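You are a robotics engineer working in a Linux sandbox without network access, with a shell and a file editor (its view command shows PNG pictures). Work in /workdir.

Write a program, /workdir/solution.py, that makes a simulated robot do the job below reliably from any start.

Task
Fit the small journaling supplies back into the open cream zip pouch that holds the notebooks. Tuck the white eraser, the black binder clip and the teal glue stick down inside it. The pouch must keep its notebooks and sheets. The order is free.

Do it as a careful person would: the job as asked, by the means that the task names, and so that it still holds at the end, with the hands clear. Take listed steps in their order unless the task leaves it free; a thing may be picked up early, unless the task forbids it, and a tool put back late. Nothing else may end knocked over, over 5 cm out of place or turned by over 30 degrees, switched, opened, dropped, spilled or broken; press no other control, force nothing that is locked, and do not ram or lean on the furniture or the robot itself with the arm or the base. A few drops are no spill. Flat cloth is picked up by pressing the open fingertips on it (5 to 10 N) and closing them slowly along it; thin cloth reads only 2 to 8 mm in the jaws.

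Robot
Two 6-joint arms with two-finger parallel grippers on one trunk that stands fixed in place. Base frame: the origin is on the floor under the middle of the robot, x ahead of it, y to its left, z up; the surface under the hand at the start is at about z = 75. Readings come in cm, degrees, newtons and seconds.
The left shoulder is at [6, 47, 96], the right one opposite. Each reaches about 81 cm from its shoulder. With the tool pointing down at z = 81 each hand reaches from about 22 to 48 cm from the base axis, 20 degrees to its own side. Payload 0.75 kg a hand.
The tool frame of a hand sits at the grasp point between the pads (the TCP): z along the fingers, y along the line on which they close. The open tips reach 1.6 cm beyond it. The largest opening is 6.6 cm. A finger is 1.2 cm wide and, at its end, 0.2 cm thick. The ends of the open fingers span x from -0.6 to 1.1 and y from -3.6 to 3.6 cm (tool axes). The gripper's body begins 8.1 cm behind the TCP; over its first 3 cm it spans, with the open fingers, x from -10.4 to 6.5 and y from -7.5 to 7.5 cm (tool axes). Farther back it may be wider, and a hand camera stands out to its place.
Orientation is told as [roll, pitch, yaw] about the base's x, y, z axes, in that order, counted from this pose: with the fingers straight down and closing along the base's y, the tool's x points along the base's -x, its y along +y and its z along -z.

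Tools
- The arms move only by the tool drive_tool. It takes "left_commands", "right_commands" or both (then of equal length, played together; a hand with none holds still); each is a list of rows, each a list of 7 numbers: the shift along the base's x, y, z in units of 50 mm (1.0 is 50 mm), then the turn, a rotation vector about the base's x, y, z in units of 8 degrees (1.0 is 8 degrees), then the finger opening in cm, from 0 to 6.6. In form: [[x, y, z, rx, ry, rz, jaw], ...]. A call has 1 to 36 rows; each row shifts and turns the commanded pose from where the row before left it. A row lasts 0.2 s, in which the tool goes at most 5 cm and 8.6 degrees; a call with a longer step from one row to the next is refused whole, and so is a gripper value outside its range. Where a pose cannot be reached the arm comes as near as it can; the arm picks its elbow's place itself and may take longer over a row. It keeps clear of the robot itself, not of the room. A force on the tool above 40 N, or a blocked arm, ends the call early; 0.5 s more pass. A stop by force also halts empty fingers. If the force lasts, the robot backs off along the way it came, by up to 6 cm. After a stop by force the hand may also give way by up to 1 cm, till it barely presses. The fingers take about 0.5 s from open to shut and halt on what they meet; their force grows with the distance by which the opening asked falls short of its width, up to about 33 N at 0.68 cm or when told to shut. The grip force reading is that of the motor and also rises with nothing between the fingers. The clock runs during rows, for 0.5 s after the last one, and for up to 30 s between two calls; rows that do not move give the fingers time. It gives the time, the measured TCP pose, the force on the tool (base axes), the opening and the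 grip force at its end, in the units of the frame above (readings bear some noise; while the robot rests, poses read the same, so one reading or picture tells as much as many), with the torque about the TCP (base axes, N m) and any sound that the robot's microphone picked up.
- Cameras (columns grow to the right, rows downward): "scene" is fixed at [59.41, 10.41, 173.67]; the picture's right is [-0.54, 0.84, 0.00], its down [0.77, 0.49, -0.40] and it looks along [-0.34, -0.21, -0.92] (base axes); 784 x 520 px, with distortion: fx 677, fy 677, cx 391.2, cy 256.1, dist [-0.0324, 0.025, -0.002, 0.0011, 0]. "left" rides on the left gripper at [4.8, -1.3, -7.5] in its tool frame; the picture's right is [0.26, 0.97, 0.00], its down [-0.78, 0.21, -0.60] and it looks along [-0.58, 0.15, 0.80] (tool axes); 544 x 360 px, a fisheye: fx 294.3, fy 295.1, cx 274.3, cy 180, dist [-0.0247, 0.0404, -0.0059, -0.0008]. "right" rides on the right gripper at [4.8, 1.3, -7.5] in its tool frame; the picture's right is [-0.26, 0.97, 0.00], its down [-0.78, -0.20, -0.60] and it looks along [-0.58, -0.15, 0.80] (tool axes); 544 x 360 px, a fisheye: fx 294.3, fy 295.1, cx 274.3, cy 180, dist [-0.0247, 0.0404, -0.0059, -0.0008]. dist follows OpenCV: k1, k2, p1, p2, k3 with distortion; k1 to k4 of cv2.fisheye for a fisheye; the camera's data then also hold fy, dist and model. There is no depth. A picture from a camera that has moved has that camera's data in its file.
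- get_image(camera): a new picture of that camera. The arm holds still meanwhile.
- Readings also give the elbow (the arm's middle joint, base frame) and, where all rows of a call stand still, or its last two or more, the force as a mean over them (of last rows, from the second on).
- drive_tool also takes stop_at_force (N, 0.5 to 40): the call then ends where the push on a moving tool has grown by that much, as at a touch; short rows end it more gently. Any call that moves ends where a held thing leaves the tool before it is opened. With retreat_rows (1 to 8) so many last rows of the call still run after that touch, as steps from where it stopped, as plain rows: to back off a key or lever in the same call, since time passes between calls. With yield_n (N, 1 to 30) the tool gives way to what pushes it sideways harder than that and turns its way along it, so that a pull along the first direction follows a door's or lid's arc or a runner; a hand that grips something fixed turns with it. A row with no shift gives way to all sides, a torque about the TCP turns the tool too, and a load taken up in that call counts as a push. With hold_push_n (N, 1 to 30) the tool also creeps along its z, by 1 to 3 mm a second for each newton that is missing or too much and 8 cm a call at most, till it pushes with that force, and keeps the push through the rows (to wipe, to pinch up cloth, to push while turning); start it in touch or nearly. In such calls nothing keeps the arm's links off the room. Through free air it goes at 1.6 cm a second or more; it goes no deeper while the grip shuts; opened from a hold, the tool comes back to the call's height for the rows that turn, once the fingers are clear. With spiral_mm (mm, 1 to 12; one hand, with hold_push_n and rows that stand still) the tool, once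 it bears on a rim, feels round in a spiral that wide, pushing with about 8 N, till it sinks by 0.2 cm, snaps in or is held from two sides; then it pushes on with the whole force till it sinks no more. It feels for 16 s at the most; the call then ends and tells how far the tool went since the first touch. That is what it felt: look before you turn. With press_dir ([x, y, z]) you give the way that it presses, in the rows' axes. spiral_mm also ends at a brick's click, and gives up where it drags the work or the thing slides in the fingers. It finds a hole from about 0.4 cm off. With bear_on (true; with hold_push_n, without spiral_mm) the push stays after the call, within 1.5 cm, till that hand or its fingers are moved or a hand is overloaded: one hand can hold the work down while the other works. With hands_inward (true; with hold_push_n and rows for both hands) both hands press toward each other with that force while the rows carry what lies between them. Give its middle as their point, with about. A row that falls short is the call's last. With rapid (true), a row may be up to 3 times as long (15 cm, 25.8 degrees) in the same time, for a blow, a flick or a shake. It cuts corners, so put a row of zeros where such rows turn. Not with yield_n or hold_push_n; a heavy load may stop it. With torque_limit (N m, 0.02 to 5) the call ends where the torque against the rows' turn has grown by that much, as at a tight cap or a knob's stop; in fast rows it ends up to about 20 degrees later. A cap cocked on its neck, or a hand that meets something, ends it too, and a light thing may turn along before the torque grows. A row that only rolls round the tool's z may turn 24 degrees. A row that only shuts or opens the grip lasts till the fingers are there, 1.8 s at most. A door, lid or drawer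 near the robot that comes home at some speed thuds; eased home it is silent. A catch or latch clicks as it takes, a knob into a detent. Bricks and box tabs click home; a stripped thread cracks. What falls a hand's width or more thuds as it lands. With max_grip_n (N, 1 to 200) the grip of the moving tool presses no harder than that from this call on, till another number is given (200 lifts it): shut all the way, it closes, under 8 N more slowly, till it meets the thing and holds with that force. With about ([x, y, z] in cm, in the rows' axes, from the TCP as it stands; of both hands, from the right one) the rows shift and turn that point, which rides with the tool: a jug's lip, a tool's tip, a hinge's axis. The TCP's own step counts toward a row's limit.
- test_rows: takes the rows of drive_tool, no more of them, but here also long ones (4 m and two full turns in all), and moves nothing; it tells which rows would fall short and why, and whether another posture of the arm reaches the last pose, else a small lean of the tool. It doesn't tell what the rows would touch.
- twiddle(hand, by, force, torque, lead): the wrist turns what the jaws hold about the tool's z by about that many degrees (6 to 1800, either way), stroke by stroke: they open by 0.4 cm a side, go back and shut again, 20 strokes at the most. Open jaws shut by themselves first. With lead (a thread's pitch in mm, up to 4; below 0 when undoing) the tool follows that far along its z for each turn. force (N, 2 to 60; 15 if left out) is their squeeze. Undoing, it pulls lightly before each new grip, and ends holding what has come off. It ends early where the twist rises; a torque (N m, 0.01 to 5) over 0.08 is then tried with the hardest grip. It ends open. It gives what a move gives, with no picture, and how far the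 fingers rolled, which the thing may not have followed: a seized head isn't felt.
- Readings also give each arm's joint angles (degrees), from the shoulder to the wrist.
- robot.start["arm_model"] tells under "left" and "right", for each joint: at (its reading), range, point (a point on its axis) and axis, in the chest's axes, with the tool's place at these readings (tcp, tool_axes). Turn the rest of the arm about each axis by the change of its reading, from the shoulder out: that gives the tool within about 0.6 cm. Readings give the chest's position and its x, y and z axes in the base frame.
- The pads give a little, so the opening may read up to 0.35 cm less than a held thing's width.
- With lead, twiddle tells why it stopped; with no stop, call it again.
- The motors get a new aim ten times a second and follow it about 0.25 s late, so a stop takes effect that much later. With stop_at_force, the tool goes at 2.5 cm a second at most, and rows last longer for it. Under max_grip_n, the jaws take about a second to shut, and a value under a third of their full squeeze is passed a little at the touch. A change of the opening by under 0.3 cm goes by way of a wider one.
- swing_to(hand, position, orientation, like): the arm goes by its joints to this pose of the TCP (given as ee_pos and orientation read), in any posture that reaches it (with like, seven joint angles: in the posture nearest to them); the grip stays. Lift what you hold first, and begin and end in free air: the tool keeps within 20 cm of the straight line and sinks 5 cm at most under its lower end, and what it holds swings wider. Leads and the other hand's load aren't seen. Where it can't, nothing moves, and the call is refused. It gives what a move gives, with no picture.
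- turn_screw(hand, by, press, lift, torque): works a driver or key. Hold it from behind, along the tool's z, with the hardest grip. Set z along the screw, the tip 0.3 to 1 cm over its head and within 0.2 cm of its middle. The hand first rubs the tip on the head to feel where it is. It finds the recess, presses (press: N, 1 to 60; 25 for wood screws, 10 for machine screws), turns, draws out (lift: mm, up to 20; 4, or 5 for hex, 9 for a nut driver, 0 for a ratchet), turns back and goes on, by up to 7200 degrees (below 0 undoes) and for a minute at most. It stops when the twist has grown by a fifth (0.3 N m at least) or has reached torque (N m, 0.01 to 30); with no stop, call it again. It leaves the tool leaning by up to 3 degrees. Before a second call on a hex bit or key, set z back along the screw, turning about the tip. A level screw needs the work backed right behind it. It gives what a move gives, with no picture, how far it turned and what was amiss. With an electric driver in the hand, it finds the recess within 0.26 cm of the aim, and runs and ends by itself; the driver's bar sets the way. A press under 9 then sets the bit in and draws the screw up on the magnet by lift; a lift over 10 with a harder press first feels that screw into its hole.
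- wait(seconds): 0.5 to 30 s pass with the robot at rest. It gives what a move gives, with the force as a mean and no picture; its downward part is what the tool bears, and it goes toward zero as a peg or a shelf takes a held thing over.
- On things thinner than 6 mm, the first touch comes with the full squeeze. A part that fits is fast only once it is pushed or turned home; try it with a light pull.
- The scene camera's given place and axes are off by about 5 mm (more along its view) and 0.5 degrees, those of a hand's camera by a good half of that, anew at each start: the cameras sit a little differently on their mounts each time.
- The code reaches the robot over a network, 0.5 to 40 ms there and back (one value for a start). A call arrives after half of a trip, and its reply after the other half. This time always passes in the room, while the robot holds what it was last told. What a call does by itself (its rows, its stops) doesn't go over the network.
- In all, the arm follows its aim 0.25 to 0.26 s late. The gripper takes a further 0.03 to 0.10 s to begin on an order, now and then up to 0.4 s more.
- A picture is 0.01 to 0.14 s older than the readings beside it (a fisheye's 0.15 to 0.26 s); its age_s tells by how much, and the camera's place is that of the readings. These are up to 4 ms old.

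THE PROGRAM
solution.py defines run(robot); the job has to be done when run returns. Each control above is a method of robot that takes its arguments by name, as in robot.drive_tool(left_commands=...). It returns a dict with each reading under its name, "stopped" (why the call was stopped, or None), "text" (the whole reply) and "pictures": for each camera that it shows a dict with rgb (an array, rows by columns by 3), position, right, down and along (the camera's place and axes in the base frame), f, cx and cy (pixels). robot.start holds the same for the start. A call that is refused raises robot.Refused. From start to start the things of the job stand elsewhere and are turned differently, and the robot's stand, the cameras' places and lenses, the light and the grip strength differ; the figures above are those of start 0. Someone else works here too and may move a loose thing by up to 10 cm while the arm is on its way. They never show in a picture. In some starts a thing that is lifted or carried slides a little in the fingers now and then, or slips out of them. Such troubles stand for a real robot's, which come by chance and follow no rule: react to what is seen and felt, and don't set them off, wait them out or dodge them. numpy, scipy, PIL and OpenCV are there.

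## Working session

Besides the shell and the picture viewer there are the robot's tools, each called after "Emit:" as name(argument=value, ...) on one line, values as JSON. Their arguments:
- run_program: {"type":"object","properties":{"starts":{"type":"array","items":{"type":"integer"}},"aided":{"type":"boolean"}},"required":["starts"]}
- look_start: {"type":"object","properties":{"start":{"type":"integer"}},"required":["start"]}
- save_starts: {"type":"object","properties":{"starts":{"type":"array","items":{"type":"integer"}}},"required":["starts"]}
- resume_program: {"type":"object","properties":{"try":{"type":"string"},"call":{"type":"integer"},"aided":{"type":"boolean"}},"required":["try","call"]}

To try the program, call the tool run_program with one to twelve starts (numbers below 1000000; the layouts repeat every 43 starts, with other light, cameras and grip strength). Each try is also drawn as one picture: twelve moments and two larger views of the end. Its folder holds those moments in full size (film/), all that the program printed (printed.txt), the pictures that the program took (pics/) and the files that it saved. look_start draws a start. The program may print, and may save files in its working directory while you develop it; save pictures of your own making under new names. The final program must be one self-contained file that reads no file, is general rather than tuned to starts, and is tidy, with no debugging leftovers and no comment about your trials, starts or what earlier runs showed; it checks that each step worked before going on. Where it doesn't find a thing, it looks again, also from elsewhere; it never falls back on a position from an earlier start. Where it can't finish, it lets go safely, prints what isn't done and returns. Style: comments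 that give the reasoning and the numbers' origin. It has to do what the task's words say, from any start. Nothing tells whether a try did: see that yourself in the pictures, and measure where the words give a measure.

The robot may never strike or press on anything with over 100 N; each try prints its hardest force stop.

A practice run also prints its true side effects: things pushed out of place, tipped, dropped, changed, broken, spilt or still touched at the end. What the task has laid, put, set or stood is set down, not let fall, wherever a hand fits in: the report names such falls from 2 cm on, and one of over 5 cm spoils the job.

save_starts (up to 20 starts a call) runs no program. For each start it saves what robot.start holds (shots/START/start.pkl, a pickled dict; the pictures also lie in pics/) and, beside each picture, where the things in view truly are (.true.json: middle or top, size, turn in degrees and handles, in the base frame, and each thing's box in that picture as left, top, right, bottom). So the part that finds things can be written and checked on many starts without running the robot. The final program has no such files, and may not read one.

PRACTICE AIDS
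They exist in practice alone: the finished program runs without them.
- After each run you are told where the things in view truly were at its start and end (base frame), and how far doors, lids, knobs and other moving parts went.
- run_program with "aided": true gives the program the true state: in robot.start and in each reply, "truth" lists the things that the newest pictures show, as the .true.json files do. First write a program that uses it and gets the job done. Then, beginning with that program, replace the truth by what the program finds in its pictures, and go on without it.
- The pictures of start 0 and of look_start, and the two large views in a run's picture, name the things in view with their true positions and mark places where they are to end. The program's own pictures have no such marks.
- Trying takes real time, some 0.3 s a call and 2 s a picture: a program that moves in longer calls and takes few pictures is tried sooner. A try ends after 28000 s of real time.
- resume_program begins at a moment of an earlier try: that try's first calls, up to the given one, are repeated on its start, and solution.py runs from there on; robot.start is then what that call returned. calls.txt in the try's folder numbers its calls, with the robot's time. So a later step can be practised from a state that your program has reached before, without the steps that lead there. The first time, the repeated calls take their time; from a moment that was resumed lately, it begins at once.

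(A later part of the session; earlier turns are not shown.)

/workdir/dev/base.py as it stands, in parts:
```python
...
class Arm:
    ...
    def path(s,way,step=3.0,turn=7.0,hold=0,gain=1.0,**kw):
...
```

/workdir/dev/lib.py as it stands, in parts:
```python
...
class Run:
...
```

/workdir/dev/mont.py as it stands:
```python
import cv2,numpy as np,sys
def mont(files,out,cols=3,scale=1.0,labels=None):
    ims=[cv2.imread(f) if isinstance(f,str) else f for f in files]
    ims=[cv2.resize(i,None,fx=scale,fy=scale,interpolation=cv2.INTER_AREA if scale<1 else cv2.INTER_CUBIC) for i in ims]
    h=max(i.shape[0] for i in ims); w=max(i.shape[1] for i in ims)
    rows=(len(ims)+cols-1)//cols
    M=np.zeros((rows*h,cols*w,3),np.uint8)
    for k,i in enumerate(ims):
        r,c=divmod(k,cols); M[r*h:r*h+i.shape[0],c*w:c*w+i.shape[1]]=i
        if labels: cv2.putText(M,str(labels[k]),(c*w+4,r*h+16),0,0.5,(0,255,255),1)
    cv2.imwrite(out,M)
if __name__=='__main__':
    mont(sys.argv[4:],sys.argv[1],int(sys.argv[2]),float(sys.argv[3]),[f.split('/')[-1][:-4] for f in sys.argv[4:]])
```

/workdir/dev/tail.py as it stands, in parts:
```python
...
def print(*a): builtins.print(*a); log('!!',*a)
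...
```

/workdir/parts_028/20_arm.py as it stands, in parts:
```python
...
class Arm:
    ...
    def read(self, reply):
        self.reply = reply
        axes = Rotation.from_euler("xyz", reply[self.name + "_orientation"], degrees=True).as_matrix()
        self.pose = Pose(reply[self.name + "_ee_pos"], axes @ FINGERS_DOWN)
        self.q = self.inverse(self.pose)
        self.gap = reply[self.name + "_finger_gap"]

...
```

View /workdir/view/m.png

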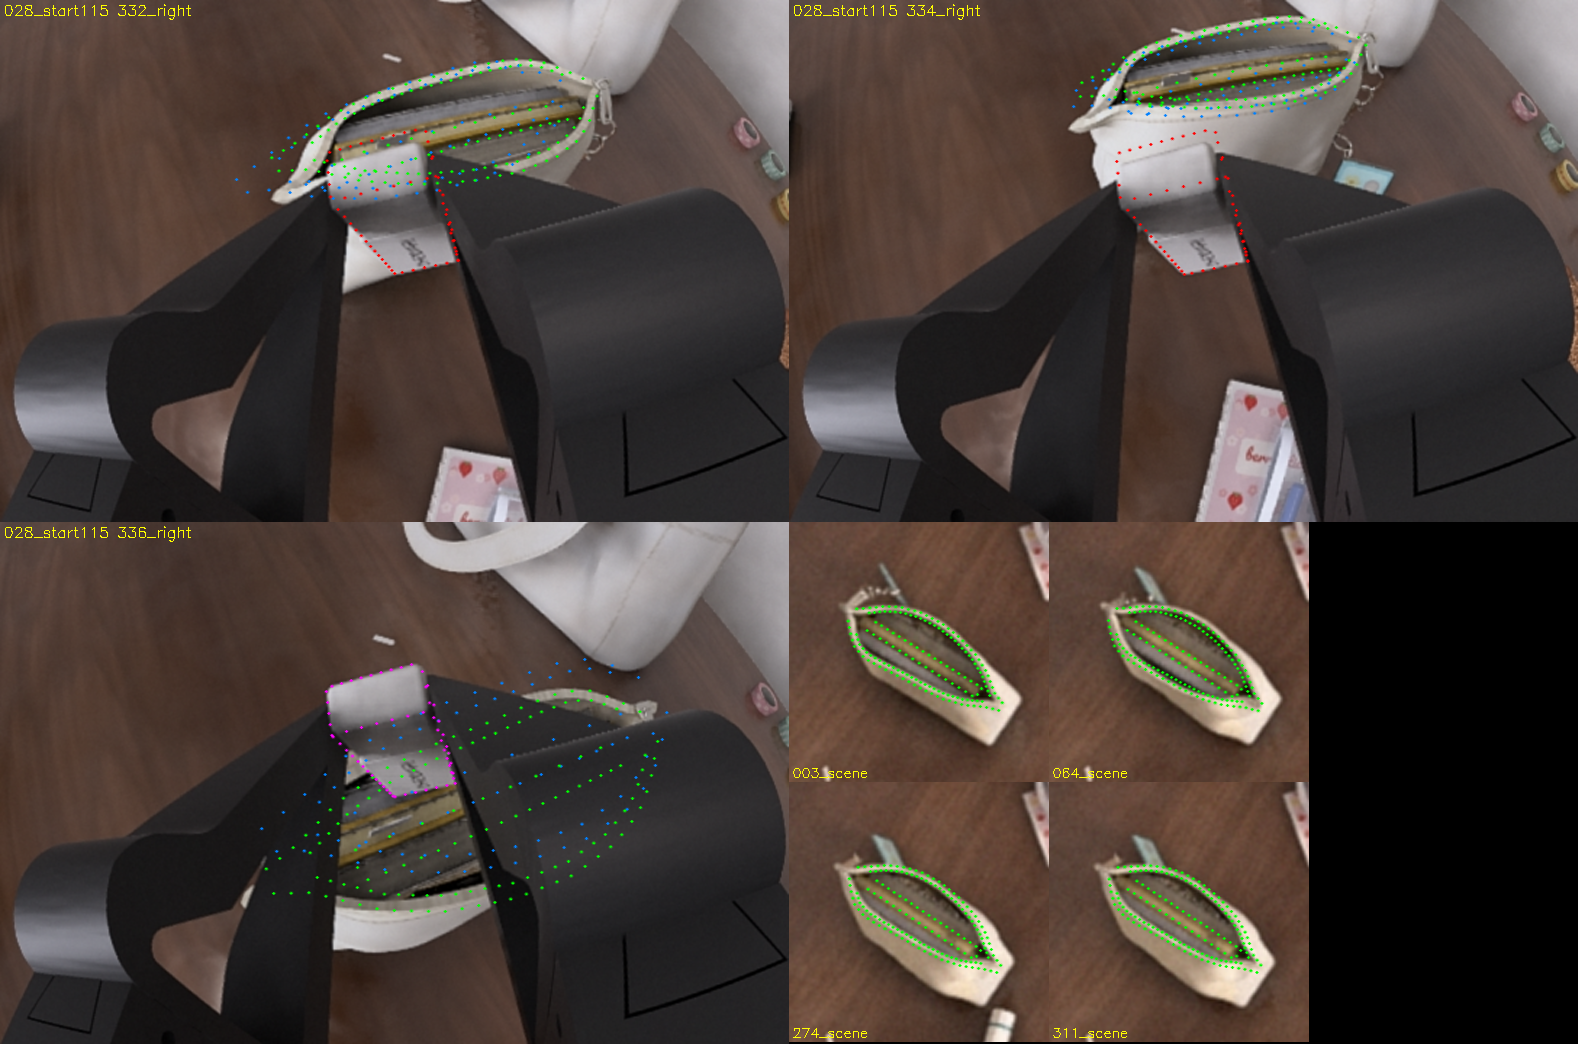

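```bash
cd /workdir && cat > dev/t_bob.py <<'E'
exec(open('/workdir/dev/lib.py').read())
import os
def bobs(pats):
  for pat in pats:
    for d in sorted(glob.glob(f'/workdir/runs/{pat}*')):
        run=Run(os.path.basename(d)); R=[r for r in run.R if r['kind'] in('drive','pic')]; i=0; load=None; first=False
        while i<len(R):
            r=R[i]
            if r['kind']=='pic':
                if r['load']: load=r['load'][0]
                if any(f['pic']==r['pic'] and f['who']=='sight_pouch' for f in run.fits): first=True
                i+=1; continue
            if r['who'][1]=='bob' and r['rows']==1 and r['gap']<3.4 and 'tuck' in r['who']:
                j=i
                while j<len(R) and R[j]['kind']=='drive' and R[j]['who'][1]=='bob' and R[j]['rows']==1 and (j<=i+1 or R[j]['cmd'][2]<=R[j-1]['cmd'][2]+1e-6): j+=1
                prev=[x for x in R[:i] if x['kind']=='drive'][-1]; seg=R[i:j]
                if len(seg)>2:
                    step=seg[0]['cmd'][2]-seg[1]['cmd'][2]; z=np.array([x['pos'][2] for x in seg])
                    lag=z-prev['pos'][2]+step+seg[0]['cmd'][2]-np.array([x['cmd'][2] for x in seg])
                    hit=j<len(R) and R[j]['kind']=='drive' and R[j]['rows']==1 and R[j]['who'][1]=='bob'
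                    nxt=next(x for x in R[j:] if x['kind']=='pic'); t=nxt['truth'].get(load,{}).get('foot_top_z')
                    yield run.name,seg[0]['n'],load,first,hit,lag,z,t,seg
                    first=False
                i=max(j,i+1)
            else: i+=1
if __name__=='__main__':
    for name,n,load,first,hit,lag,z,t,seg in bobs(sys.argv[1:]):
        if first and load!='glue stick': print(f"{name[1:3]}_{name[9:]:4}{n:4} {load[:2]} {'H' if hit else 'F'} {t[0] if t else '':5}",' '.join(f'{x*10:.0f}' for x in lag))
E
python dev/t_bob.py 026 027 028
```

```text
26_21   444 bi H  85.1 1 3 4 3 5 4 2 3 2 4 4 5 1 3 4 4 2 4 5 7 8
26_21   654 er H  85.8 1 3 4 4 5 4 3 3 4 4 5 5 6 8
26_25   221 er H  85.9 1 2 2 3 1 1 2 2 2 4 2 4 6 7
26_25   313 bi F  82.4 2 2 -0 1 4 2 4 5 5 5 5 6 6 4 5 7 4 3 5 6 6 6 3 5 2 2
26_25   353 bi F  82.6 -1 1 3 1 1 3 4 2 3 1 4 5 2 2 4 5 5 5 2 2 5 3 5 4 5 5
26_25   393 bi F  83.3 -0 0 2 3 4 4 4 5 5 1 3 4 3 3 5 4 4 4 3 2 4 4 2 1 3 3
26_25   434 bi F  82.8 -0 1 3 2 4 4 2 4 4 6 5 1 2 4 6 4 3 3 5 6 5 2 3 5 6 6 6
26_25   476 bi F  82.7 1 2 3 3 5 1 1 3 2 3 1 3 5 5 3 4 6 6 5 3 4 3 2 3 4 4
26_25   517 bi F  82.8 -0 -0 1 2 -0 2 4 4 5 2 4 4 3 3 4 2 2 3 3 2 3 5 2 4 5 6 5
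26_25   591 bi H  85.1 1 1 2 -0 2 4 5 5 4 5 6 3 4 5 5 7 6 8
26_29   618 bi H  85.0 1 1 3 5 2 3 5 5 3 3 4 3 5 7 9
26_29   833 er H  85.8 -0 1 3 2 3 3 5 4 3 2 3 5 3 2 3 5 8
26_30   356 bi H  85.6 2 4 3 1 3 5 7 8
26_30   386 bi H  85.5 2 4 5 7 9
26_30   415 bi H  85.6 2 4 6 8
26_30   435 bi H  85.1 2 4 6 8
26_30   455 bi H  85.1 2 4 6 8
26_30   616 bi H  85.2 0 0 2 2 0 1 2 4 2 3 5 6 5 3 2 4 4 4 6 7 9
26_32   353 bi H  85.1 0 3 5 5 3 2 4 5 4 5 3 4 4 5 5 7 9
26_32   594 er H  85.8 2 3 1 3 5 6 3 4 3 5 7 7 8
26_33   367 bi H  85.1 1 2 2 3 4 4 2 1 1 2 1 3 3 4 5 5 7 8
26_33   508 er H  85.9 0 2 0 1 3 1 3 4 2 4 5 7 9
26_36   135 er H  85.9 -0 1 2 1 3 5 5 6 7 5 5 7 9
26_36   224 bi H  85.1 -0 1 1 -0 2 3 -1 1 2 4 2 4 5 5 7
26_38   199 er H  85.9 3 3 1 5 5 4 4 5 2 4 6 6 4 6 8
26_38   290 bi F  83.6 2 2 3 1 2 3 4 4 4 4 6 4 1 3 5 2 3 5 5 5 4 6 5 7 5 5
26_38   330 bi F  83.4 2 4 6 1 2 4 1 2 3 4 4 4 2 4 5 4 4 3 4 2 3 5 6 1 3 4 3
26_38   371 bi F  83.5 1 2 2 -0 -1 1 3 3 4 5 3 4 4 5 5 5 5 1 2 3 4 1 3 3 2 2 2
26_38   412 bi F  83.3 1 -0 1 3 4 -0 0 1 -1 -1 0 2 3 1 2 4 4 4 5 5 4 6 4 1 2 1 1
26_38   489 bi F  83.8 -1 0 1 3 4 2 3 4 0 1 3 2 0 2 3 4 4 5 5 5 6 7 5 6 3 3
26_38   564 bi F  83.4 2 4 5 5 3 4 5 5 5 6 7 6 6 5 4 1 1 3 4 3 5 2 4 6 4 4 3
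26_38   605 bi H  85.8 2 3 4 0 2 4 4 3 4 5 6 6 6 8
27_34   150 er H  85.9 0 2 4 4 1 2 3 4 -0 1 3 3 5 6 8
27_34   241 bi H  85.7 0 2 -0 2 1 2 4 4 5 5 6 2 4 6 7 9
27_37   135 er H  85.8 1 1 0 2 4 4 5 4 1 4 4 6 3 4 5 7 9
27_37   224 bi H  85.7 0 3 0 1 2 2 3 4 5 5 4 4 6 7 9
27_39   125 er H  85.9 1 3 3 4 4 2 2 4 5 5 5 3 5 3 5 7 8
27_39   253 bi H  85.2 1 3 0 2 4 2 1 3 4 5 5 4 5 3 5 2 4 4 5 7 9
27_40   166 er H  85.9 2 3 3 2 5 2 3 -1 1 3 3 2 4 5 3 5 7 9
27_40   261 bi H  85.5 2 3 4 4 -0 2 -0 -1 1 3 5 5 5 5 7 9
27_44   231 bi H  85.5 2 4 6 3 1 2 2 5 3 5 7 7 9
27_48   126 er H  85.9 1 2 4 3 4 1 2 3 4 4 5 7 9
27_48   247 bi H  86.4 -1 1 1 1 2 4 6 7
27_69   142 er H  85.9 2 0 2 4 5 4 3 5 2 4 3 4 5 4 6 8
27_69   287 bi H  85.8 2 1 3 2 4 2 1 3 3 1 3 3 3 3 5 7 9
27_71   151 er H  85.9 2 -0 2 3 4 4 2 -1 1 3 3 2 3 5 6 8
27_71   287 bi H  85.7 1 1 0 2 3 2 3 1 2 4 4 1 3 5 7 9
28_100  139 er H       0 2 4 1 2 2 3 4 -1 -1 2 0 2 3 5 7 8
28_100  220 bi H       0 1 2 3 1 2 4 5 5 2 3 4 4 5 5 4 6 8
28_103  142 er H       2 4 4 3 4 3 1 2 4 5 5 6 6 8
28_103  310 bi H       1 2 4 5 1 3 1 3 0 1 1 3 3 5 6 8
28_109  139 er H       -0 2 2 4 3 -1 1 3 2 4 3 5 7 9
28_109  218 bi H       0 2 2 2 -0 -2 -2 -1 0 1 3 -0 1 1 3 -0 2 3 3 5 7
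28_115  344 er H       1 3 5 6 7 7 3 5 7 9
28_121   96 er H       1 2 2 2 3 3 3 4 4 2 3 3 4 3 4 4 4 6 7 9
28_121  192 bi H       0 1 2 2 1 1 2 3 3 2 3 4 4 3 3 3 4 6 8
28_127  252 er H       0 0 -1 0 1 1 2 2 1 1 2 1 1 -0 1 1 1 3 5 6 8
28_127  371 bi H       1 1 2 2 2 -0 1 2 1 2 1 1 0 1 1 2 2 3 4 6 8
28_128  162 er H       1 -1 2 1 3 1 1 3 2 3 5 7 8
28_128  241 bi H       1 1 2 4 5 4 3 3 1 2 1 2 4 5 5 6 2 3 4 5 6 8
28_87   172 er H       1 2 2 2 0 2 5 5 5 4 5 4 6 8
28_87   248 bi H       -0 2 5 5 4 5 4 4 1 3 4 4 5 3 4 3 5 7 9
28_88   234 bi H       2 0 2 2 0 2 2 4 5 5 5 5 5 6 7 9
28_90   129 er H       2 3 3 3 1 3 0 1 2 2 3 5 6 5 7 9
28_90   243 bi H       0 1 2 2 2 3 1 3 4 3 3 4 3 4 5 6 4 6 7 9
28_94   146 er H       0 1 3 2 5 4 2 4 6 8
28_94   253 bi H       1 4 3 2 2 0 1 2 3 4 3 4 1 3 5 8
28_98    98 er H       2 2 4 3 4 4 4 3 5 5 2 4 6 8
28_98   211 bi H       1 0 -0 3 1 2 3 4 1 3 4 4 5 5 5 7 9
```

```bash
cd /workdir; wc -l parts/*.py dev/tail.py; cat parts/50_job.py
```

```text
  102 parts/10_geometry.py
  248 parts/15_vision.py
   83 parts/17_things.py
  210 parts/20_arm.py
  580 parts/50_job.py
   92 dev/tail.py
 1315 total


# ---------------------------------------------------------------- grasps

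class Trouble(Exception):
    """A step did not work; the job tidies up and tries again."""


class Impasse(Trouble):
    """Trouble that another try is unlikely to cure."""


def standing(pose):
    return abs(pose.axes[2, 0]) > 0.7


def same_all_round(supply, pose):
    return supply is GLUE and standing(pose)


class Grasp:
    """A way to take a thing: the tool's pose, the opening, and how awkward it is."""

    def __init__(self, pose, opening, cost, back):
        self.pose, self.opening, self.cost = pose, opening, cost
        self.back = back    # from the grasp to where the approach begins


def grasps(supply, pose, for_pouch):
    """The grasps of a thing at this pose.

    The gaps in the pouch are slits, so each thing has to go in end first, hanging below the
    fingers. One that lies is taken at its near end with the hand tilted by about 40 degrees;
    rolled over and tilted by 50, the hand then holds it upright and its camera looks down.
    Grasps that are not for the pouch only serve to move a thing to a better place."""
    length = supply.size[0]
    if standing(pose):
        headings = range(0, 360, 10) if supply is GLUE else bearing(pose.axes[:, 1]) + np.array([76, 90, 104, 256, 270, 284])
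        # Tilted by 58 degrees, the hand reaches farther but hangs 4.3 cm below the pads.
        tilts = [(50, 0)] + ([(58, 3)] * (supply is GLUE) if for_pouch else [(20, 2), (0, 2)])
        for heading, (tilt, cost) in product(headings, tilts):
            # 1 cm below the top the pads lie on the cap's straight side, and stay above the rim later.
            tcp = pose.origin + (length / 2 - 1.0) * UP + 0.05 * level(heading)
            yield Grasp(Pose(tcp, hand_axes(heading, tilt, tilt > 45)), OPEN, cost, 6 * UP)
        return
    width = supply.extent(pose.axes, level(pose.heading + 90))
    if for_pouch:    # the glue stick by its cap, past the rounded end; the clip by its spine, so the thin handles lead
        end = length / 2 - (0.6 if supply is CLIP else 1.25)    # any nearer the end, a long thing works its way out
        holds = [(0, -end)] + [(180, end)] * (supply is ERASER)
        tilts, leans = ((38, 0), (32, 3)), [0]
    else:
        holds = list(product((0, 180), [-1.8] if supply is CLIP else [0, -1.8, 1.8]))
        tilts, leans = ((15, 0), (0, 1), (30, 1), (-15, 3)), (0, -12, 12)
    for (flip, along), (tilt, cost), skew, lean, spare in product(holds, tilts, (0, -14, 14), leans, (3.8, 2.0)):
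        heading, opening = pose.heading + flip + skew, min(OPEN, width + spare)
        axes = turn(level(heading) * lean) @ hand_axes(heading, tilt)
        tcp = pose.place([along, 0, 0]) - axes @ [0.35, 0, 1.0]    # the middle of the pads' last 1.2 cm
        tips = grid_points([-0.2, 1.0], [-opening / 2, opening / 2], [1.6]) @ axes.T
        yield Grasp(Pose(at_height(tcp, TABLE + 0.1 - tips[:, 2].min()), axes), opening,
                    cost + abs(skew) / 2 + abs(lean) + 3 * (3.8 - spare) + abs(along) * (not for_pouch),
                    5 * UP - level(heading) * max(tilt, 0) / 12)    # so that the camera keeps the thing in view


class Load:
    """A thing in the jaws; its pose is in tool axes."""

    def __init__(self, supply, pose):
        self.supply, self.pose = supply, pose
        self.corners = pose.place(supply.corners)
        self.down = pose.axes[:, 0] * np.sign(pose.axes[:, 0] @ pose.origin)
        self.foot = pose.origin + self.down * supply.size[0] / 2
        # How the hand has to tilt, and to lean sideways, for the thing to hang upright.
        self.tilt, self.lean = bearing([self.down[2], -self.down[0]]), np.degrees(np.arcsin(self.down[1]))


# ---------------------------------------------------------------- the job

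POUCH_QUALITY = 0.3    # the least that its rim gets in a clear view
WELL_IN = 32    # the table's edge can lie as far out as x = 21, with a gap to the floor behind it
# Where to look from above when the scene camera gives no lead: each look takes in 25 by 30 cm.
SURVEY = [np.array([x, y, TABLE + 1]) for x, y in product((30, 48), (0, -22, 22, -40, 40))]

# Where the foot of each thing enters the mouth, and where it then goes down, in the pouch's frame.
# The notebooks fill the middle. The glue stick fits the gap between their near ends (x = -7.2)
# and the beak; on the way it passes over a tab that stands 0.6 cm proud. The flat things fit
# between the notebooks (y = -2.3) and the loose sheets along the right wall, which give way
# when the foot pushes them from inside. A foot higher than -0.3 would pass over the rim.
ROUTES = {GLUE: np.array([(-6.3, 0.2, -0.55), (-8.25, 0.2, -1.15)]),
          ERASER: np.array([(2.2, -0.3, -1.2), (2.2, -3.3, -1.6)]),
          CLIP: np.array([(-1.2, -0.3, -1.4), (-1.2, -2.8, -1.6)])}
HOP = 0.45    # the flat things cross the notebooks this far above them
HOVER = np.array([-4.5, 0.2, 1.3])    # with the foot here, a third of the rim shows past the fingers
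# Once in its gap, the glue stick goes back against the books: the wall under the beak slopes
# inward, and a foot that runs along it drags the canvas down.
SNUG = 0.6


class Job:
    def __init__(self, robot):
        self.robot = robot
        self.arms = [Arm(robot, "left"), Arm(robot, "right")]
        self.pouch, self.pouch_missing = None, False
        self.left_out = list(ROUTES)
        self.on_table = {}    # supply: the pose at which it was last seen
        self.failed_grasps, self.moved = [], []
        self.hangings = {}    # kept, since they take long to work out
        self.scene = None
        self.random = np.random.default_rng(0)

    # ------------------------------------------------------------ finding

    def look_at_scene(self):
        for arm in self.arms:
            if not arm.load:
                arm.park()
        self.scene = Picture(self.robot.get_image(camera="scene")["pictures"]["scene"])

    def look_down(self, spot):
        """A picture of this spot from as close as a hand can safely get.

        It looks aslant by some 25 degrees, since the lamp is mirrored in what lies right below,
        and each time from another side, in case something was in the way."""
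        choices = []
        free = [arm for arm in self.arms if not arm.load]
        for arm, swivel, (tilt, camera_up) in product(free, range(-90, 91, 30), ((0, False), (50, True))):
            axes = hand_axes(bearing(spot - arm.shoulder) + swivel, tilt, camera_up)
            pose = Pose(UP * (CLEAR_HEIGHT - arm.lowest(Pose(np.zeros(3), axes))), axes)
            camera = pose @ arm.mount
            ray = camera.axes @ [0, -0.25, 1]    # the fingers hide the picture's lower half
            ray *= (spot[2] - camera.origin[2]) / ray[2]
            pose = pose.shifted(spot - camera.origin - ray)
            if arm.ease(pose) > 0 and pose.origin[0] > 15:
                effort = np.abs(arm.inverse(pose) - arm.q).max() / 60 + abs(swivel) / 60 - min(arm.ease(pose), 15) / 5
                choices.append((effort + self.random.uniform(0, 2), arm, pose))
        if choices:
            _, arm, pose = min(choices, key=lambda choice: choice[0])
            arm.jaw = OPEN
            self.travel(arm, pose)
            return arm.look()

    def find_pouch(self):
        pictures = chain([self.scene], (self.look_down(at_height(spot + 10 * AHEAD, RIM)) for spot in SURVEY[5:]))
        for picture in filter(None, pictures):
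            found = search(picture, POUCH_SHAPE, POUCH_REST, 2, 3000)
            if self.pouch:    # once its mouth is bent, it may match as well the wrong way round
                found = [seen for seen in found if abs(wrap(seen.pose.heading - self.pouch.heading)) < 110]
                found.append(refit(picture, POUCH_SHAPE, self.pouch, 0.5, 0.1, 0.1, 2))
            seen = max(found, key=lambda seen: seen.quality)
            self.pouch_missing = seen.quality < POUCH_QUALITY
            if not self.pouch_missing:
                self.pouch = Pose.upright(at_height(seen.pose.origin, RIM), seen.pose.heading)
                return
        raise Impasse("the pouch is not to be seen")

    def candidates(self, picture, supply):
        """Sightings of a supply, the best first, set level on the table. Not in or on the pouch."""
        found = []
        for rank, rest in enumerate(supply.rests):
            for seen in search(picture, supply.shape, rest, 2 if rank else 5):
                ray = seen.pose.origin - picture.camera.origin
                spot = picture.camera.origin + ray * (rest.origin[2] - picture.camera.origin[2]) / ray[2]
                spin = 0 if same_all_round(supply, rest) else (seen.pose @ rest.inverse()).heading
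                seen.pose = Pose.upright(at_height(spot, 0), spin) @ rest
                seen.quality -= 0.08 * (supply is ERASER and rank == 1)    # flat or on edge, it looks much the same
                sight = np.linspace(spot, spot + ray * (BOOKS - spot[2]) / ray[2], 8)
                if (min(block.distance(spot) for block in [PLATFORM, *pouch_blocks(self.pouch)]) > 0.5
                        and pouch_blocks(self.pouch)[0].distance(sight) > -0.3
                        and min(np.linalg.norm(spot - arm.shoulder) for arm in self.arms) < 76):
                    found.append(seen)
        return sorted(filter(supply.likely, found), key=lambda seen: -seen.quality - seen.relief / 2)

    def glare(self):
        """Where the lamp's reflection blinds the scene camera."""
        ground = grid_points(np.arange(20, 60), np.arange(-35, 35), [TABLE]).reshape(40, 70, 3)
        brightness = cv2.blur(sample(self.scene.rgb, self.scene.pixels(ground)).min(-1), (7, 7))
        return ground.reshape(-1, 3)[brightness.argmax()]

    def locate(self, supply, only_near=None):
        """The supply's pose on the table, or None. only_near is a place in the pouch's frame.

        Leads come from the scene camera; only a hand's close look is believed."""
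        self.look_at_scene()
        self.find_pouch()
        from_scene = self.candidates(self.scene, supply)
        sure = [seen.pose for seen in from_scene[:1] if supply.certain(seen)]
        leads = [pose.origin for pose in sure]
        if only_near:
            leads.append(self.pouch.place(only_near))
        else:
            leads += [pose.origin for other, pose in self.on_table.items() if other is supply]
            leads += [self.glare(), *(seen.pose.origin for seen in from_scene[:3]), *SURVEY]
        visited = []
        while leads and len(visited) < 18:
            spot = leads.pop(0)
            if sum(np.linalg.norm((spot - other)[:2]) < 5 for other in visited) > 1:
                continue
            visited.append(spot)
            picture = self.look_down(spot)
            for seen in self.candidates(picture, supply)[:1] if picture else []:
                agrees = any(alike(pose, seen.pose, 4, 20) for pose in sure)
                if (agrees or supply.certain(seen)) and np.linalg.norm((seen.pose.origin - spot)[:2]) < 10:
                    self.on_table = {other: self.sharpened(other, near.pose) for other in self.left_out if other is not supply
                                     for near in self.candidates(picture, other)[:1] if other.certain(near)}
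                    return self.sharpened(supply, seen.pose)
                leads.insert(0, seen.pose.origin)
        return None

    def sharpened(self, supply, pose):
        """A hand's camera places a thing up to 3 cm off; the scene camera, if it shows it, half that."""
        seen = fit(self.scene, supply.shape, pose, np.diag([1.4, 1.4, 0.1]), [3 * UP])
        return Pose(at_height(seen.pose.origin, pose.origin[2]), pose.axes) if supply.certain(seen) else pose

    # ------------------------------------------------------------ planning

    def clearance(self, points):
        things = [Block(pose, -supply.size / 2, supply.size / 2) for supply, pose in self.on_table.items()]
        return min(block.distance(points) for block in [PLATFORM, *pouch_blocks(self.pouch), *things])

    def comfort(self, arm, grasp):
        """How much room the joints and the hand have all along the approach; None if too little."""
        start = grasp.pose.shifted(grasp.back)
        ease = min(arm.ease(grasp.pose), arm.ease(start), arm.ease(arm.raised(start)) + 6)
        if ease < 3:
            return None
        outline = np.vstack([HAND_BODY, finger_points(grasp.opening)])
        room = self.clearance(np.vstack([grasp.pose.shifted(shift).place(outline) for shift in (0, grasp.back / 2, grasp.back, 4 * UP)]))
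        # From one side the window's glare may hide a thing that shows well from another.
        failures = sum(alike(failed, grasp.pose, 3, 25) for failed in self.failed_grasps)
        return min(ease, 15) + 8 * min(room, 2.5) - grasp.cost - 13 * failures if room > 0.6 else None

    def hanging(self, arm, load):
        """(merit up to 0, tool axes) for holding the load over the pouch; None where the arm cannot.

        The round thing has to hang upright but may face any way, best aslant, where the fingers
        leave most of the mouth in view. The flat ones have to face the wall but may slant along
        it, which brings the wrist up to 6 cm nearer. That matters: with the elbow under 30 degrees,
        friction alone reads as a force stop, and the wrist's error grows well before that."""
        entry, spot = ROUTES[load.supply]
        best_heading, swivels, slants, strictness = ((55, range(-40, 45, 10), [0], 0.1) if load.supply is GLUE
                                                     else (88, (0, -8, 8, -16), (0, 6, 12, 18), 0.4))
        inward = self.pouch.axes[:, 1] * np.sign(self.pouch.local(arm.shoulder)[0])
        choices = []
        for swivel, slant, steeper in product(swivels, slants, (0, 5)):
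            heading = self.pouch.heading - arm.side * (best_heading + swivel)
            axes = (turn(inward * slant) @ turn(level(heading) * load.lean)
                    @ hand_axes(heading, np.clip(load.tilt, 42, 60) + steeper, True))
            poses = [Pose(self.pouch.place(place) - axes @ load.foot, axes)
                     for place in (HOVER + 2 * UP, at_height(entry, 1), at_height(spot, -6.5))]
            ease = min(map(arm.ease, [*poses, self.lookout(load, axes)]))
            elbow = min(arm.inverse(pose)[2] for pose in poses)
            if ease > 1 and elbow > 35:
                choices.append((min(ease - 12, 0) + min(elbow - 52, 0) / 2 - abs(swivel) * strictness - slant / 4 - steeper, axes))
        return max(choices, key=lambda choice: choice[0], default=None)

    def lookout(self, load, axes):
        """Short of the pouch by so much that its whole mouth shows above the fingers."""
        short = level(bearing(axes[:, 2])) * (10 if load.supply is GLUE else 8)
< truncated lines 266-302 >
...grasp.pose
                    after = self.comfort(arm, Grasp(there, grasp.opening, 0, 4 * UP))
                    if after is not None and (plans := self.plans(supply, target, True, plain=True)):
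                        merit = comfort + after + 2 * plans[0][0] - rank / 2 - max(0, WELL_IN - spot[0])
                        if not best or merit > best[0]:
                            best = merit, arm, grasp, there
            if best and rank > 8:
                break
        return best[1:] if best else None

    # ------------------------------------------------------------ handling

    def travel(self, arm, goal):
        for other in self.arms:
            if other is not arm:
                other.park()
        arrived = any(arm.swing(arm.inverse(arm.raised(goal))) for _ in range(3)) and arm.line(goal, step=2)
        self.check_grip(arm)
        if not arrived:
            raise Trouble("the arm was stopped on its way")

    def check_grip(self, arm):
        if arm.load and arm.gap < 0.6:
            arm.load = None
            raise Trouble("it slipped out of the fingers")

    def take(self, supply, pose, arm, grasp):
        """Close in under the hand's camera, which errs just as the fingers do, and grip."""
        grip = pose.inverse() @ grasp.pose
        self.failed_grasps.append(grasp.pose)    # until the jaws hold it
        arm.jaw = grasp.opening
        self.travel(arm, grasp.pose.shifted(grasp.back))
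        planned = pose.origin
        # Once it is found, little is asked: close up, the hand shades it; bare table gets under 0.1.
        for share, doubt, least in ((0.4, 1.5, 0.75 * supply.quality), (0, 0.5, 0.22), (0, 0.3, 0.22)):
            picture, doubts = arm.look(), (doubt, doubt, 1 + doubt, 1 + 4 * doubt, 6000)
            seen = refit(picture, supply.shape, pose, *doubts)
            # With the wrist 8 degrees off, a thing shows 5 cm from its place.
            if seen.quality < least or np.linalg.norm(seen.pose.origin - planned) > 6.5:
                raise Trouble("it is no longer where it was")
            if supply is CLIP and share and grip.axes[0, 2] > 0.4:    # from behind, its handles show plainly
                if refit(picture, supply.shape, seen.pose @ CLIP_REVERSED, *doubts).quality > seen.quality - 0.05:
                    raise Trouble("it may lie the other way round")
            pose = seen.pose
            goal = (pose @ grip).shifted(share * grasp.back)
            if arm.miss(goal) > 0.3 and not arm.line(goal, step=1.0 if share else 0.4):
                raise Trouble("the fingers met something")
        if not standing(pose):    # the camera's mount may be 0.5 cm off, half the eraser's height
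            arm.bob(-0.8, give=0.3)
        arm.set_jaws(0)
        held = arm.pose.inverse() @ pose
        # The jaws draw it to their middle and turn it square to the pads.
        square = np.argmax(np.abs(held.axes[1]))
        twist = np.cross(held.axes[:, square] * np.sign(held.axes[1, square]), LEFT) if supply is not GLUE else held.axes[1, 0] * np.cross(LEFT, held.axes[:, 0])
        held = Pose(held.origin * [1, 0, 1], turn(np.degrees(twist)) @ held.axes)
        width = supply.size[1 if supply is GLUE else square]
        if not width - 0.65 < arm.gap < width + 0.25:    # the pads give by up to 0.35 cm
            raise Trouble("the grip is not sound")
        arm.load, arm.source = Load(supply, held), arm.pose
        self.failed_grasps.pop()
        self.lift(arm)

    def lift(self, arm):
        """Off the table and, if there is room, in from its edge before the hand goes any higher."""
        outline = arm.pose.place(np.vstack([HAND_BODY, finger_points(arm.gap), arm.load.corners])) + 3 * UP
        shift = 0 * AHEAD
        while (arm.pose.place(arm.load.pose.origin) + shift)[0] < WELL_IN:
            if self.clearance(outline + shift + AHEAD) < 0.6 or arm.ease(arm.pose.shifted(shift + AHEAD + 3 * UP)) < 0:
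                break
            shift += AHEAD
        arm.line(arm.pose.shifted(1.5 * UP), arm.pose.shifted(3 * UP + shift), step=1)
        self.check_grip(arm)

    def let_go(self, arm):
        """Open just enough to free the thing, and draw back along the fingers."""
        arm.load = None
        arm.set_jaws(min(OPEN, arm.gap + 0.9))
        back = -arm.pose.axes[:, 2]
        arm.line(arm.pose.shifted(2 * back + UP), arm.pose.shifted(3 * back + 5 * UP), step=1)
        arm.jaw = OPEN

    def set_down(self, arm, goal):
        self.travel(arm, goal.shifted(2 * UP))
        arm.line(goal.shifted(-2 * UP), step=0.5, give=0.6)
        self.let_go(arm)

    def fetch(self, supply):
        """The arm that now holds the supply ready for the pouch, or None if it only moved it."""
        if not (pose := self.locate(supply)):
            raise Impasse("it is not to be seen")
        direct = self.plans(supply, pose, True)
        good_enough = 12 - 10 * self.moved.count(supply)    # of 35 for the most comfortable grasp
        move = None if direct and direct[0][0] > good_enough else self.plan_move(supply, pose)
        if move:
            arm, grasp, there = move
            self.take(supply, pose, arm, grasp)
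            self.set_down(arm, there)
            self.moved.append(supply)
            return None
        if not direct:
            raise Impasse("no hand can get at it")
        _, arm, grasp = direct[0]
        self.take(supply, pose, arm, grasp)
        return arm

    def check_load(self, arm, picture):
        """It may have slid or turned in the jaws: see where it is now.

        It shows nearly end on, so a fit from one start may lose its far end behind the near one.
        Of the glossy clip too little shows to tell a turn; between the flat pads it hardly turns."""
        self.check_grip(arm)
        load, supply, axes, picture = arm.load, arm.load.supply, arm.pose.axes.T, picture.unmasked()
        swings = [(0, 0)] if supply is CLIP else product(range(-10, 11, 5), range(-8, 9, 4) if supply is GLUE else [0])
        guesses = [Pose(np.zeros(3), turn(LEFT * tilt + np.cross(load.down, LEFT) * lean)) @ load.pose for tilt, lean in swings]
        doubts = axes * [[0.4], [0.2], [0.4]], axes * {GLUE: [[2], [3], [2]], ERASER: [[1], [3], [1]], CLIP: 1}[supply]
        seen = max((fit(picture, supply.held_shape, arm.pose @ guess, *doubts, 2000) for guess in guesses),
                   key=lambda seen: (seen.quality - 0.7 * supply.quality) * seen.length)
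        if seen.quality > 0.75 * supply.quality:
            arm.load = Load(supply, arm.pose.inverse() @ seen.pose)

    def better_view(self, arm, picture, pouch):
        """The hand's pose, a little shifted, from which the most of the rim shows."""
        room = cv2.distanceTransform(np.pad(np.uint8(picture.free[1:-1, 1:-1]), 1), cv2.DIST_L2, 3)
        shifts = grid_points(range(-6, 7), range(-6, 7), (0, 2))
        pixels = picture.pixels(pouch.place([*RIM_LEFT, *RIM_RIGHT]) - shifts[:, None])
        merits = np.minimum(sample(room, pixels) / 10, 1).mean(1) - 0.015 * np.linalg.norm(shifts, axis=1)
        poses = (arm.pose.shifted(shift) for shift in shifts[np.argsort(-merits)])
        return next((pose for pose in poses if arm.ease(pose) > 0), arm.pose)

    def reckon(self, arm, seen):
        """The pouch's pose in this arm's own reckoning, which is some degrees and centimetres off.

        The seen tilt, and most of the turn, is the wrist's error. It is undone about the load's
        foot, whose place in the pouch's frame the picture tells truly."""
        foot = arm.pose.place(arm.load.foot)
        heading = self.pouch.heading + 0.3 * wrap(seen.pose.heading - self.pouch.heading)
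        return Pose.upright(foot - turn(UP * heading) @ seen.pose.local(foot), heading)

    def sight_pouch(self, arm):
        """Bring the load over the mouth. Gives the tool's axes for the way in, and the pouch's pose."""
        for attempt in range(4):
            if not (hanging := self.hanging(arm, arm.load)):
                raise Impasse("the pouch is out of this arm's reach")
            axes = hanging[1]
            self.travel(arm, self.lookout(arm.load, axes))
            picture = arm.look()
            seen = refit(picture, POUCH_SHAPE, self.pouch, 1.3, 0.8, 2.5, 2.5, 8000)
            if seen.in_view < 0.9:
                arm.line(self.better_view(arm, picture, seen.pose), step=2)
                seen = refit(arm.look(), POUCH_SHAPE, seen.pose, 0.6, 0.6, 2, 2, 8000)
            if seen.quality > POUCH_QUALITY and seen.in_view > 0.6:
                # The arm's error changes by a centimetre on the way there, so look once more.
                hover = Pose(self.reckon(arm, seen).place(HOVER) - axes @ arm.load.foot, axes)
                arm.line(hover.shifted(2 * UP), hover, step=1.5)
                picture = arm.look()
                assumed = arm.load.down
                self.check_load(arm, picture)
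                if arm.load.down @ assumed < np.cos(np.radians(7)) and attempt == 0:
                    continue
                seen = fit(picture, POUCH_SHAPE, seen.pose, 0.7 * np.eye(3), np.diag([1.5, 1.5, 2]), 8000)
                # Quality is marked down where under 30 % shows; a flat load hides the sharpest part.
                if seen.quality > POUCH_QUALITY * np.clip(seen.in_view / 0.3, 0.5, 1) * (1.1 if arm.load.supply is GLUE else 0.7):
                    return axes, self.reckon(arm, seen)
            self.look_at_scene()
            self.find_pouch()
        raise Trouble("the pouch does not show clearly")

    def tuck(self, arm):
        """Lead the load's foot into the mouth, across the tops of the books, and down beside them."""
        supply = arm.load.supply
        entry, spot = ROUTES[supply]
        onward = level(bearing(spot - entry))
        axes, pouch = self.sight_pouch(arm)

        def foot_at(place):
            return Pose(pouch.place(place) - axes @ arm.load.foot, axes)

        def foot():
            return pouch.local(arm.pose.place(arm.load.foot))

        arm.creep(foot_at(at_height(entry, 0.7)))
        if supply is GLUE:
            if not arm.line(foot_at(entry), step=0.3, give=0.6):
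                raise Trouble("it meets something in the mouth")
        else:
            # The picture tells a flat thing's height only to 0.5 cm, so its foot feels for the books.
            # What the picture got wrong lies along the line of sight.
            touched = not arm.bob(entry[2] - HOP - 2.4 - foot()[2], give=0.5)
            error = foot()[2] - (entry[2] - HOP)
            if not touched or abs(error) > 1.9:
                raise Trouble("the notebooks are not where they seemed")
            sight = axes @ (arm.load.foot - arm.mount.origin)
            pouch = pouch.shifted(sight * error / sight[2])
            arm.bob(HOP)
        for _ in range(5):
            self.check_grip(arm)
            arm.creep(foot_at(spot))
            if arm.bob(min(spot[2], -1.2) - 1.6 - foot()[2], give=0.5):
                break
            spot = at_height(spot + 0.4 * onward, min(foot()[2] + HOP, -0.8))
            arm.bob(HOP)
        else:
            arm.creep(foot_at(at_height(entry, -0.6)))
            raise Trouble("it finds no gap")
        hang = (axes @ arm.load.foot)[2]
        if supply is GLUE:
            for attempt in range(3):
                back = spot - SNUG * (1 + attempt / 2) * onward
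                arm.line(foot_at(at_height(back, min(-3.6, foot()[2]))), step=0.7)
                arm.line(foot_at(at_height(back, 0.5 - 0.3 * attempt + hang)), step=0.6, give=1.1)
                if foot()[2] > -5:    # less than half in, it would fall over
                    raise Trouble("it meets something in the gap")
                if self.sinks(arm):
                    break
                arm.set_jaws(0)
        else:
            arm.line(foot_at(at_height(spot, -0.5 + hang)), step=0.4, give=0.9)
            # The clip's thick body often stays wedged at the rim, and would turn aside if the jaws felt for it.
            if supply is CLIP or not self.sinks(arm):
                self.poke(arm)
        self.let_go(arm)

    def sinks(self, arm):
        """Open the jaws, and feel whether the load has slid down out of them."""
        width = arm.gap
        arm.set_jaws(width + 0.9)
        arm.set_jaws(max(0, width - 0.9))
        return arm.gap < max(0.6, width - 0.5)

    def poke(self, arm):
        """Push a thing that the rim has caught on down, with the fingertips on its top."""
        arm.set_jaws(arm.gap + 0.9)
        arm.bob(3)
        arm.set_jaws(0.8)
        arm.bob(-3, give=0.8)

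    def confirm(self, supply):
        """The glue stick's cap has to show in the beak. The flat things sink out of sight,
        so they count as in when they do not show on the table, nor beside their way in."""
        if supply is GLUE:
            self.look_at_scene()
            self.find_pouch()
            beak = grid_points(np.arange(-9.5, -6.5, 0.2), np.arange(-1, 1.5, 0.2), [0])
            if (sample(self.scene.layer(0.8)[0], self.scene.pixels(self.pouch.place(beak))[None]) @ TEAL > 0.5).mean() < 0.03:
                raise Trouble("its cap does not show in the pouch")
        elif self.locate(supply, only_near=(ROUTES[supply][0, 0], -8, TABLE + 1 - RIM)):
            raise Trouble("it went down outside the pouch")

    def recover(self):
        for arm in self.arms:
            if not arm.load and arm.jaw < OPEN:
                arm.set_jaws(min(OPEN, max(arm.jaw, arm.gap + 1.5)))
            arm.rise()

    def stow(self, supply):
        """Try up to six times; then put back whatever is still held."""
        hopeless = 0
        for _ in range(6):
            try:
                arm = next((arm for arm in self.arms if arm.load), None) or self.fetch(supply)
                if arm:
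                    self.tuck(arm)
                    self.confirm(supply)
                    self.left_out.remove(supply)
                    return
            except (Trouble, self.robot.Refused) as trouble:
                print(f"{supply.name}: {trouble}")
                self.recover()
                hopeless += isinstance(trouble, Impasse)
                if hopeless == 2:
                    break
        for arm, _ in product(self.arms, range(3)):
            if arm.load:
                with suppress(Trouble, self.robot.Refused):
                    self.set_down(arm, arm.source)


def run(robot):
    job = Job(robot)
    # The glue stick goes first: once the others have pushed the notebooks about, its gap squeezes it out.
    # What fails gets a second round, when the others are out of its way.
    for supply in [GLUE, ERASER, CLIP] * 2:
        if supply in job.left_out and not job.pouch_missing:
            job.stow(supply)
    job.look_at_scene()
    names = ", ".join(supply.name for supply in job.left_out)
    print(f"Not in the pouch: {names}." if names else "All three are in the pouch.")
```

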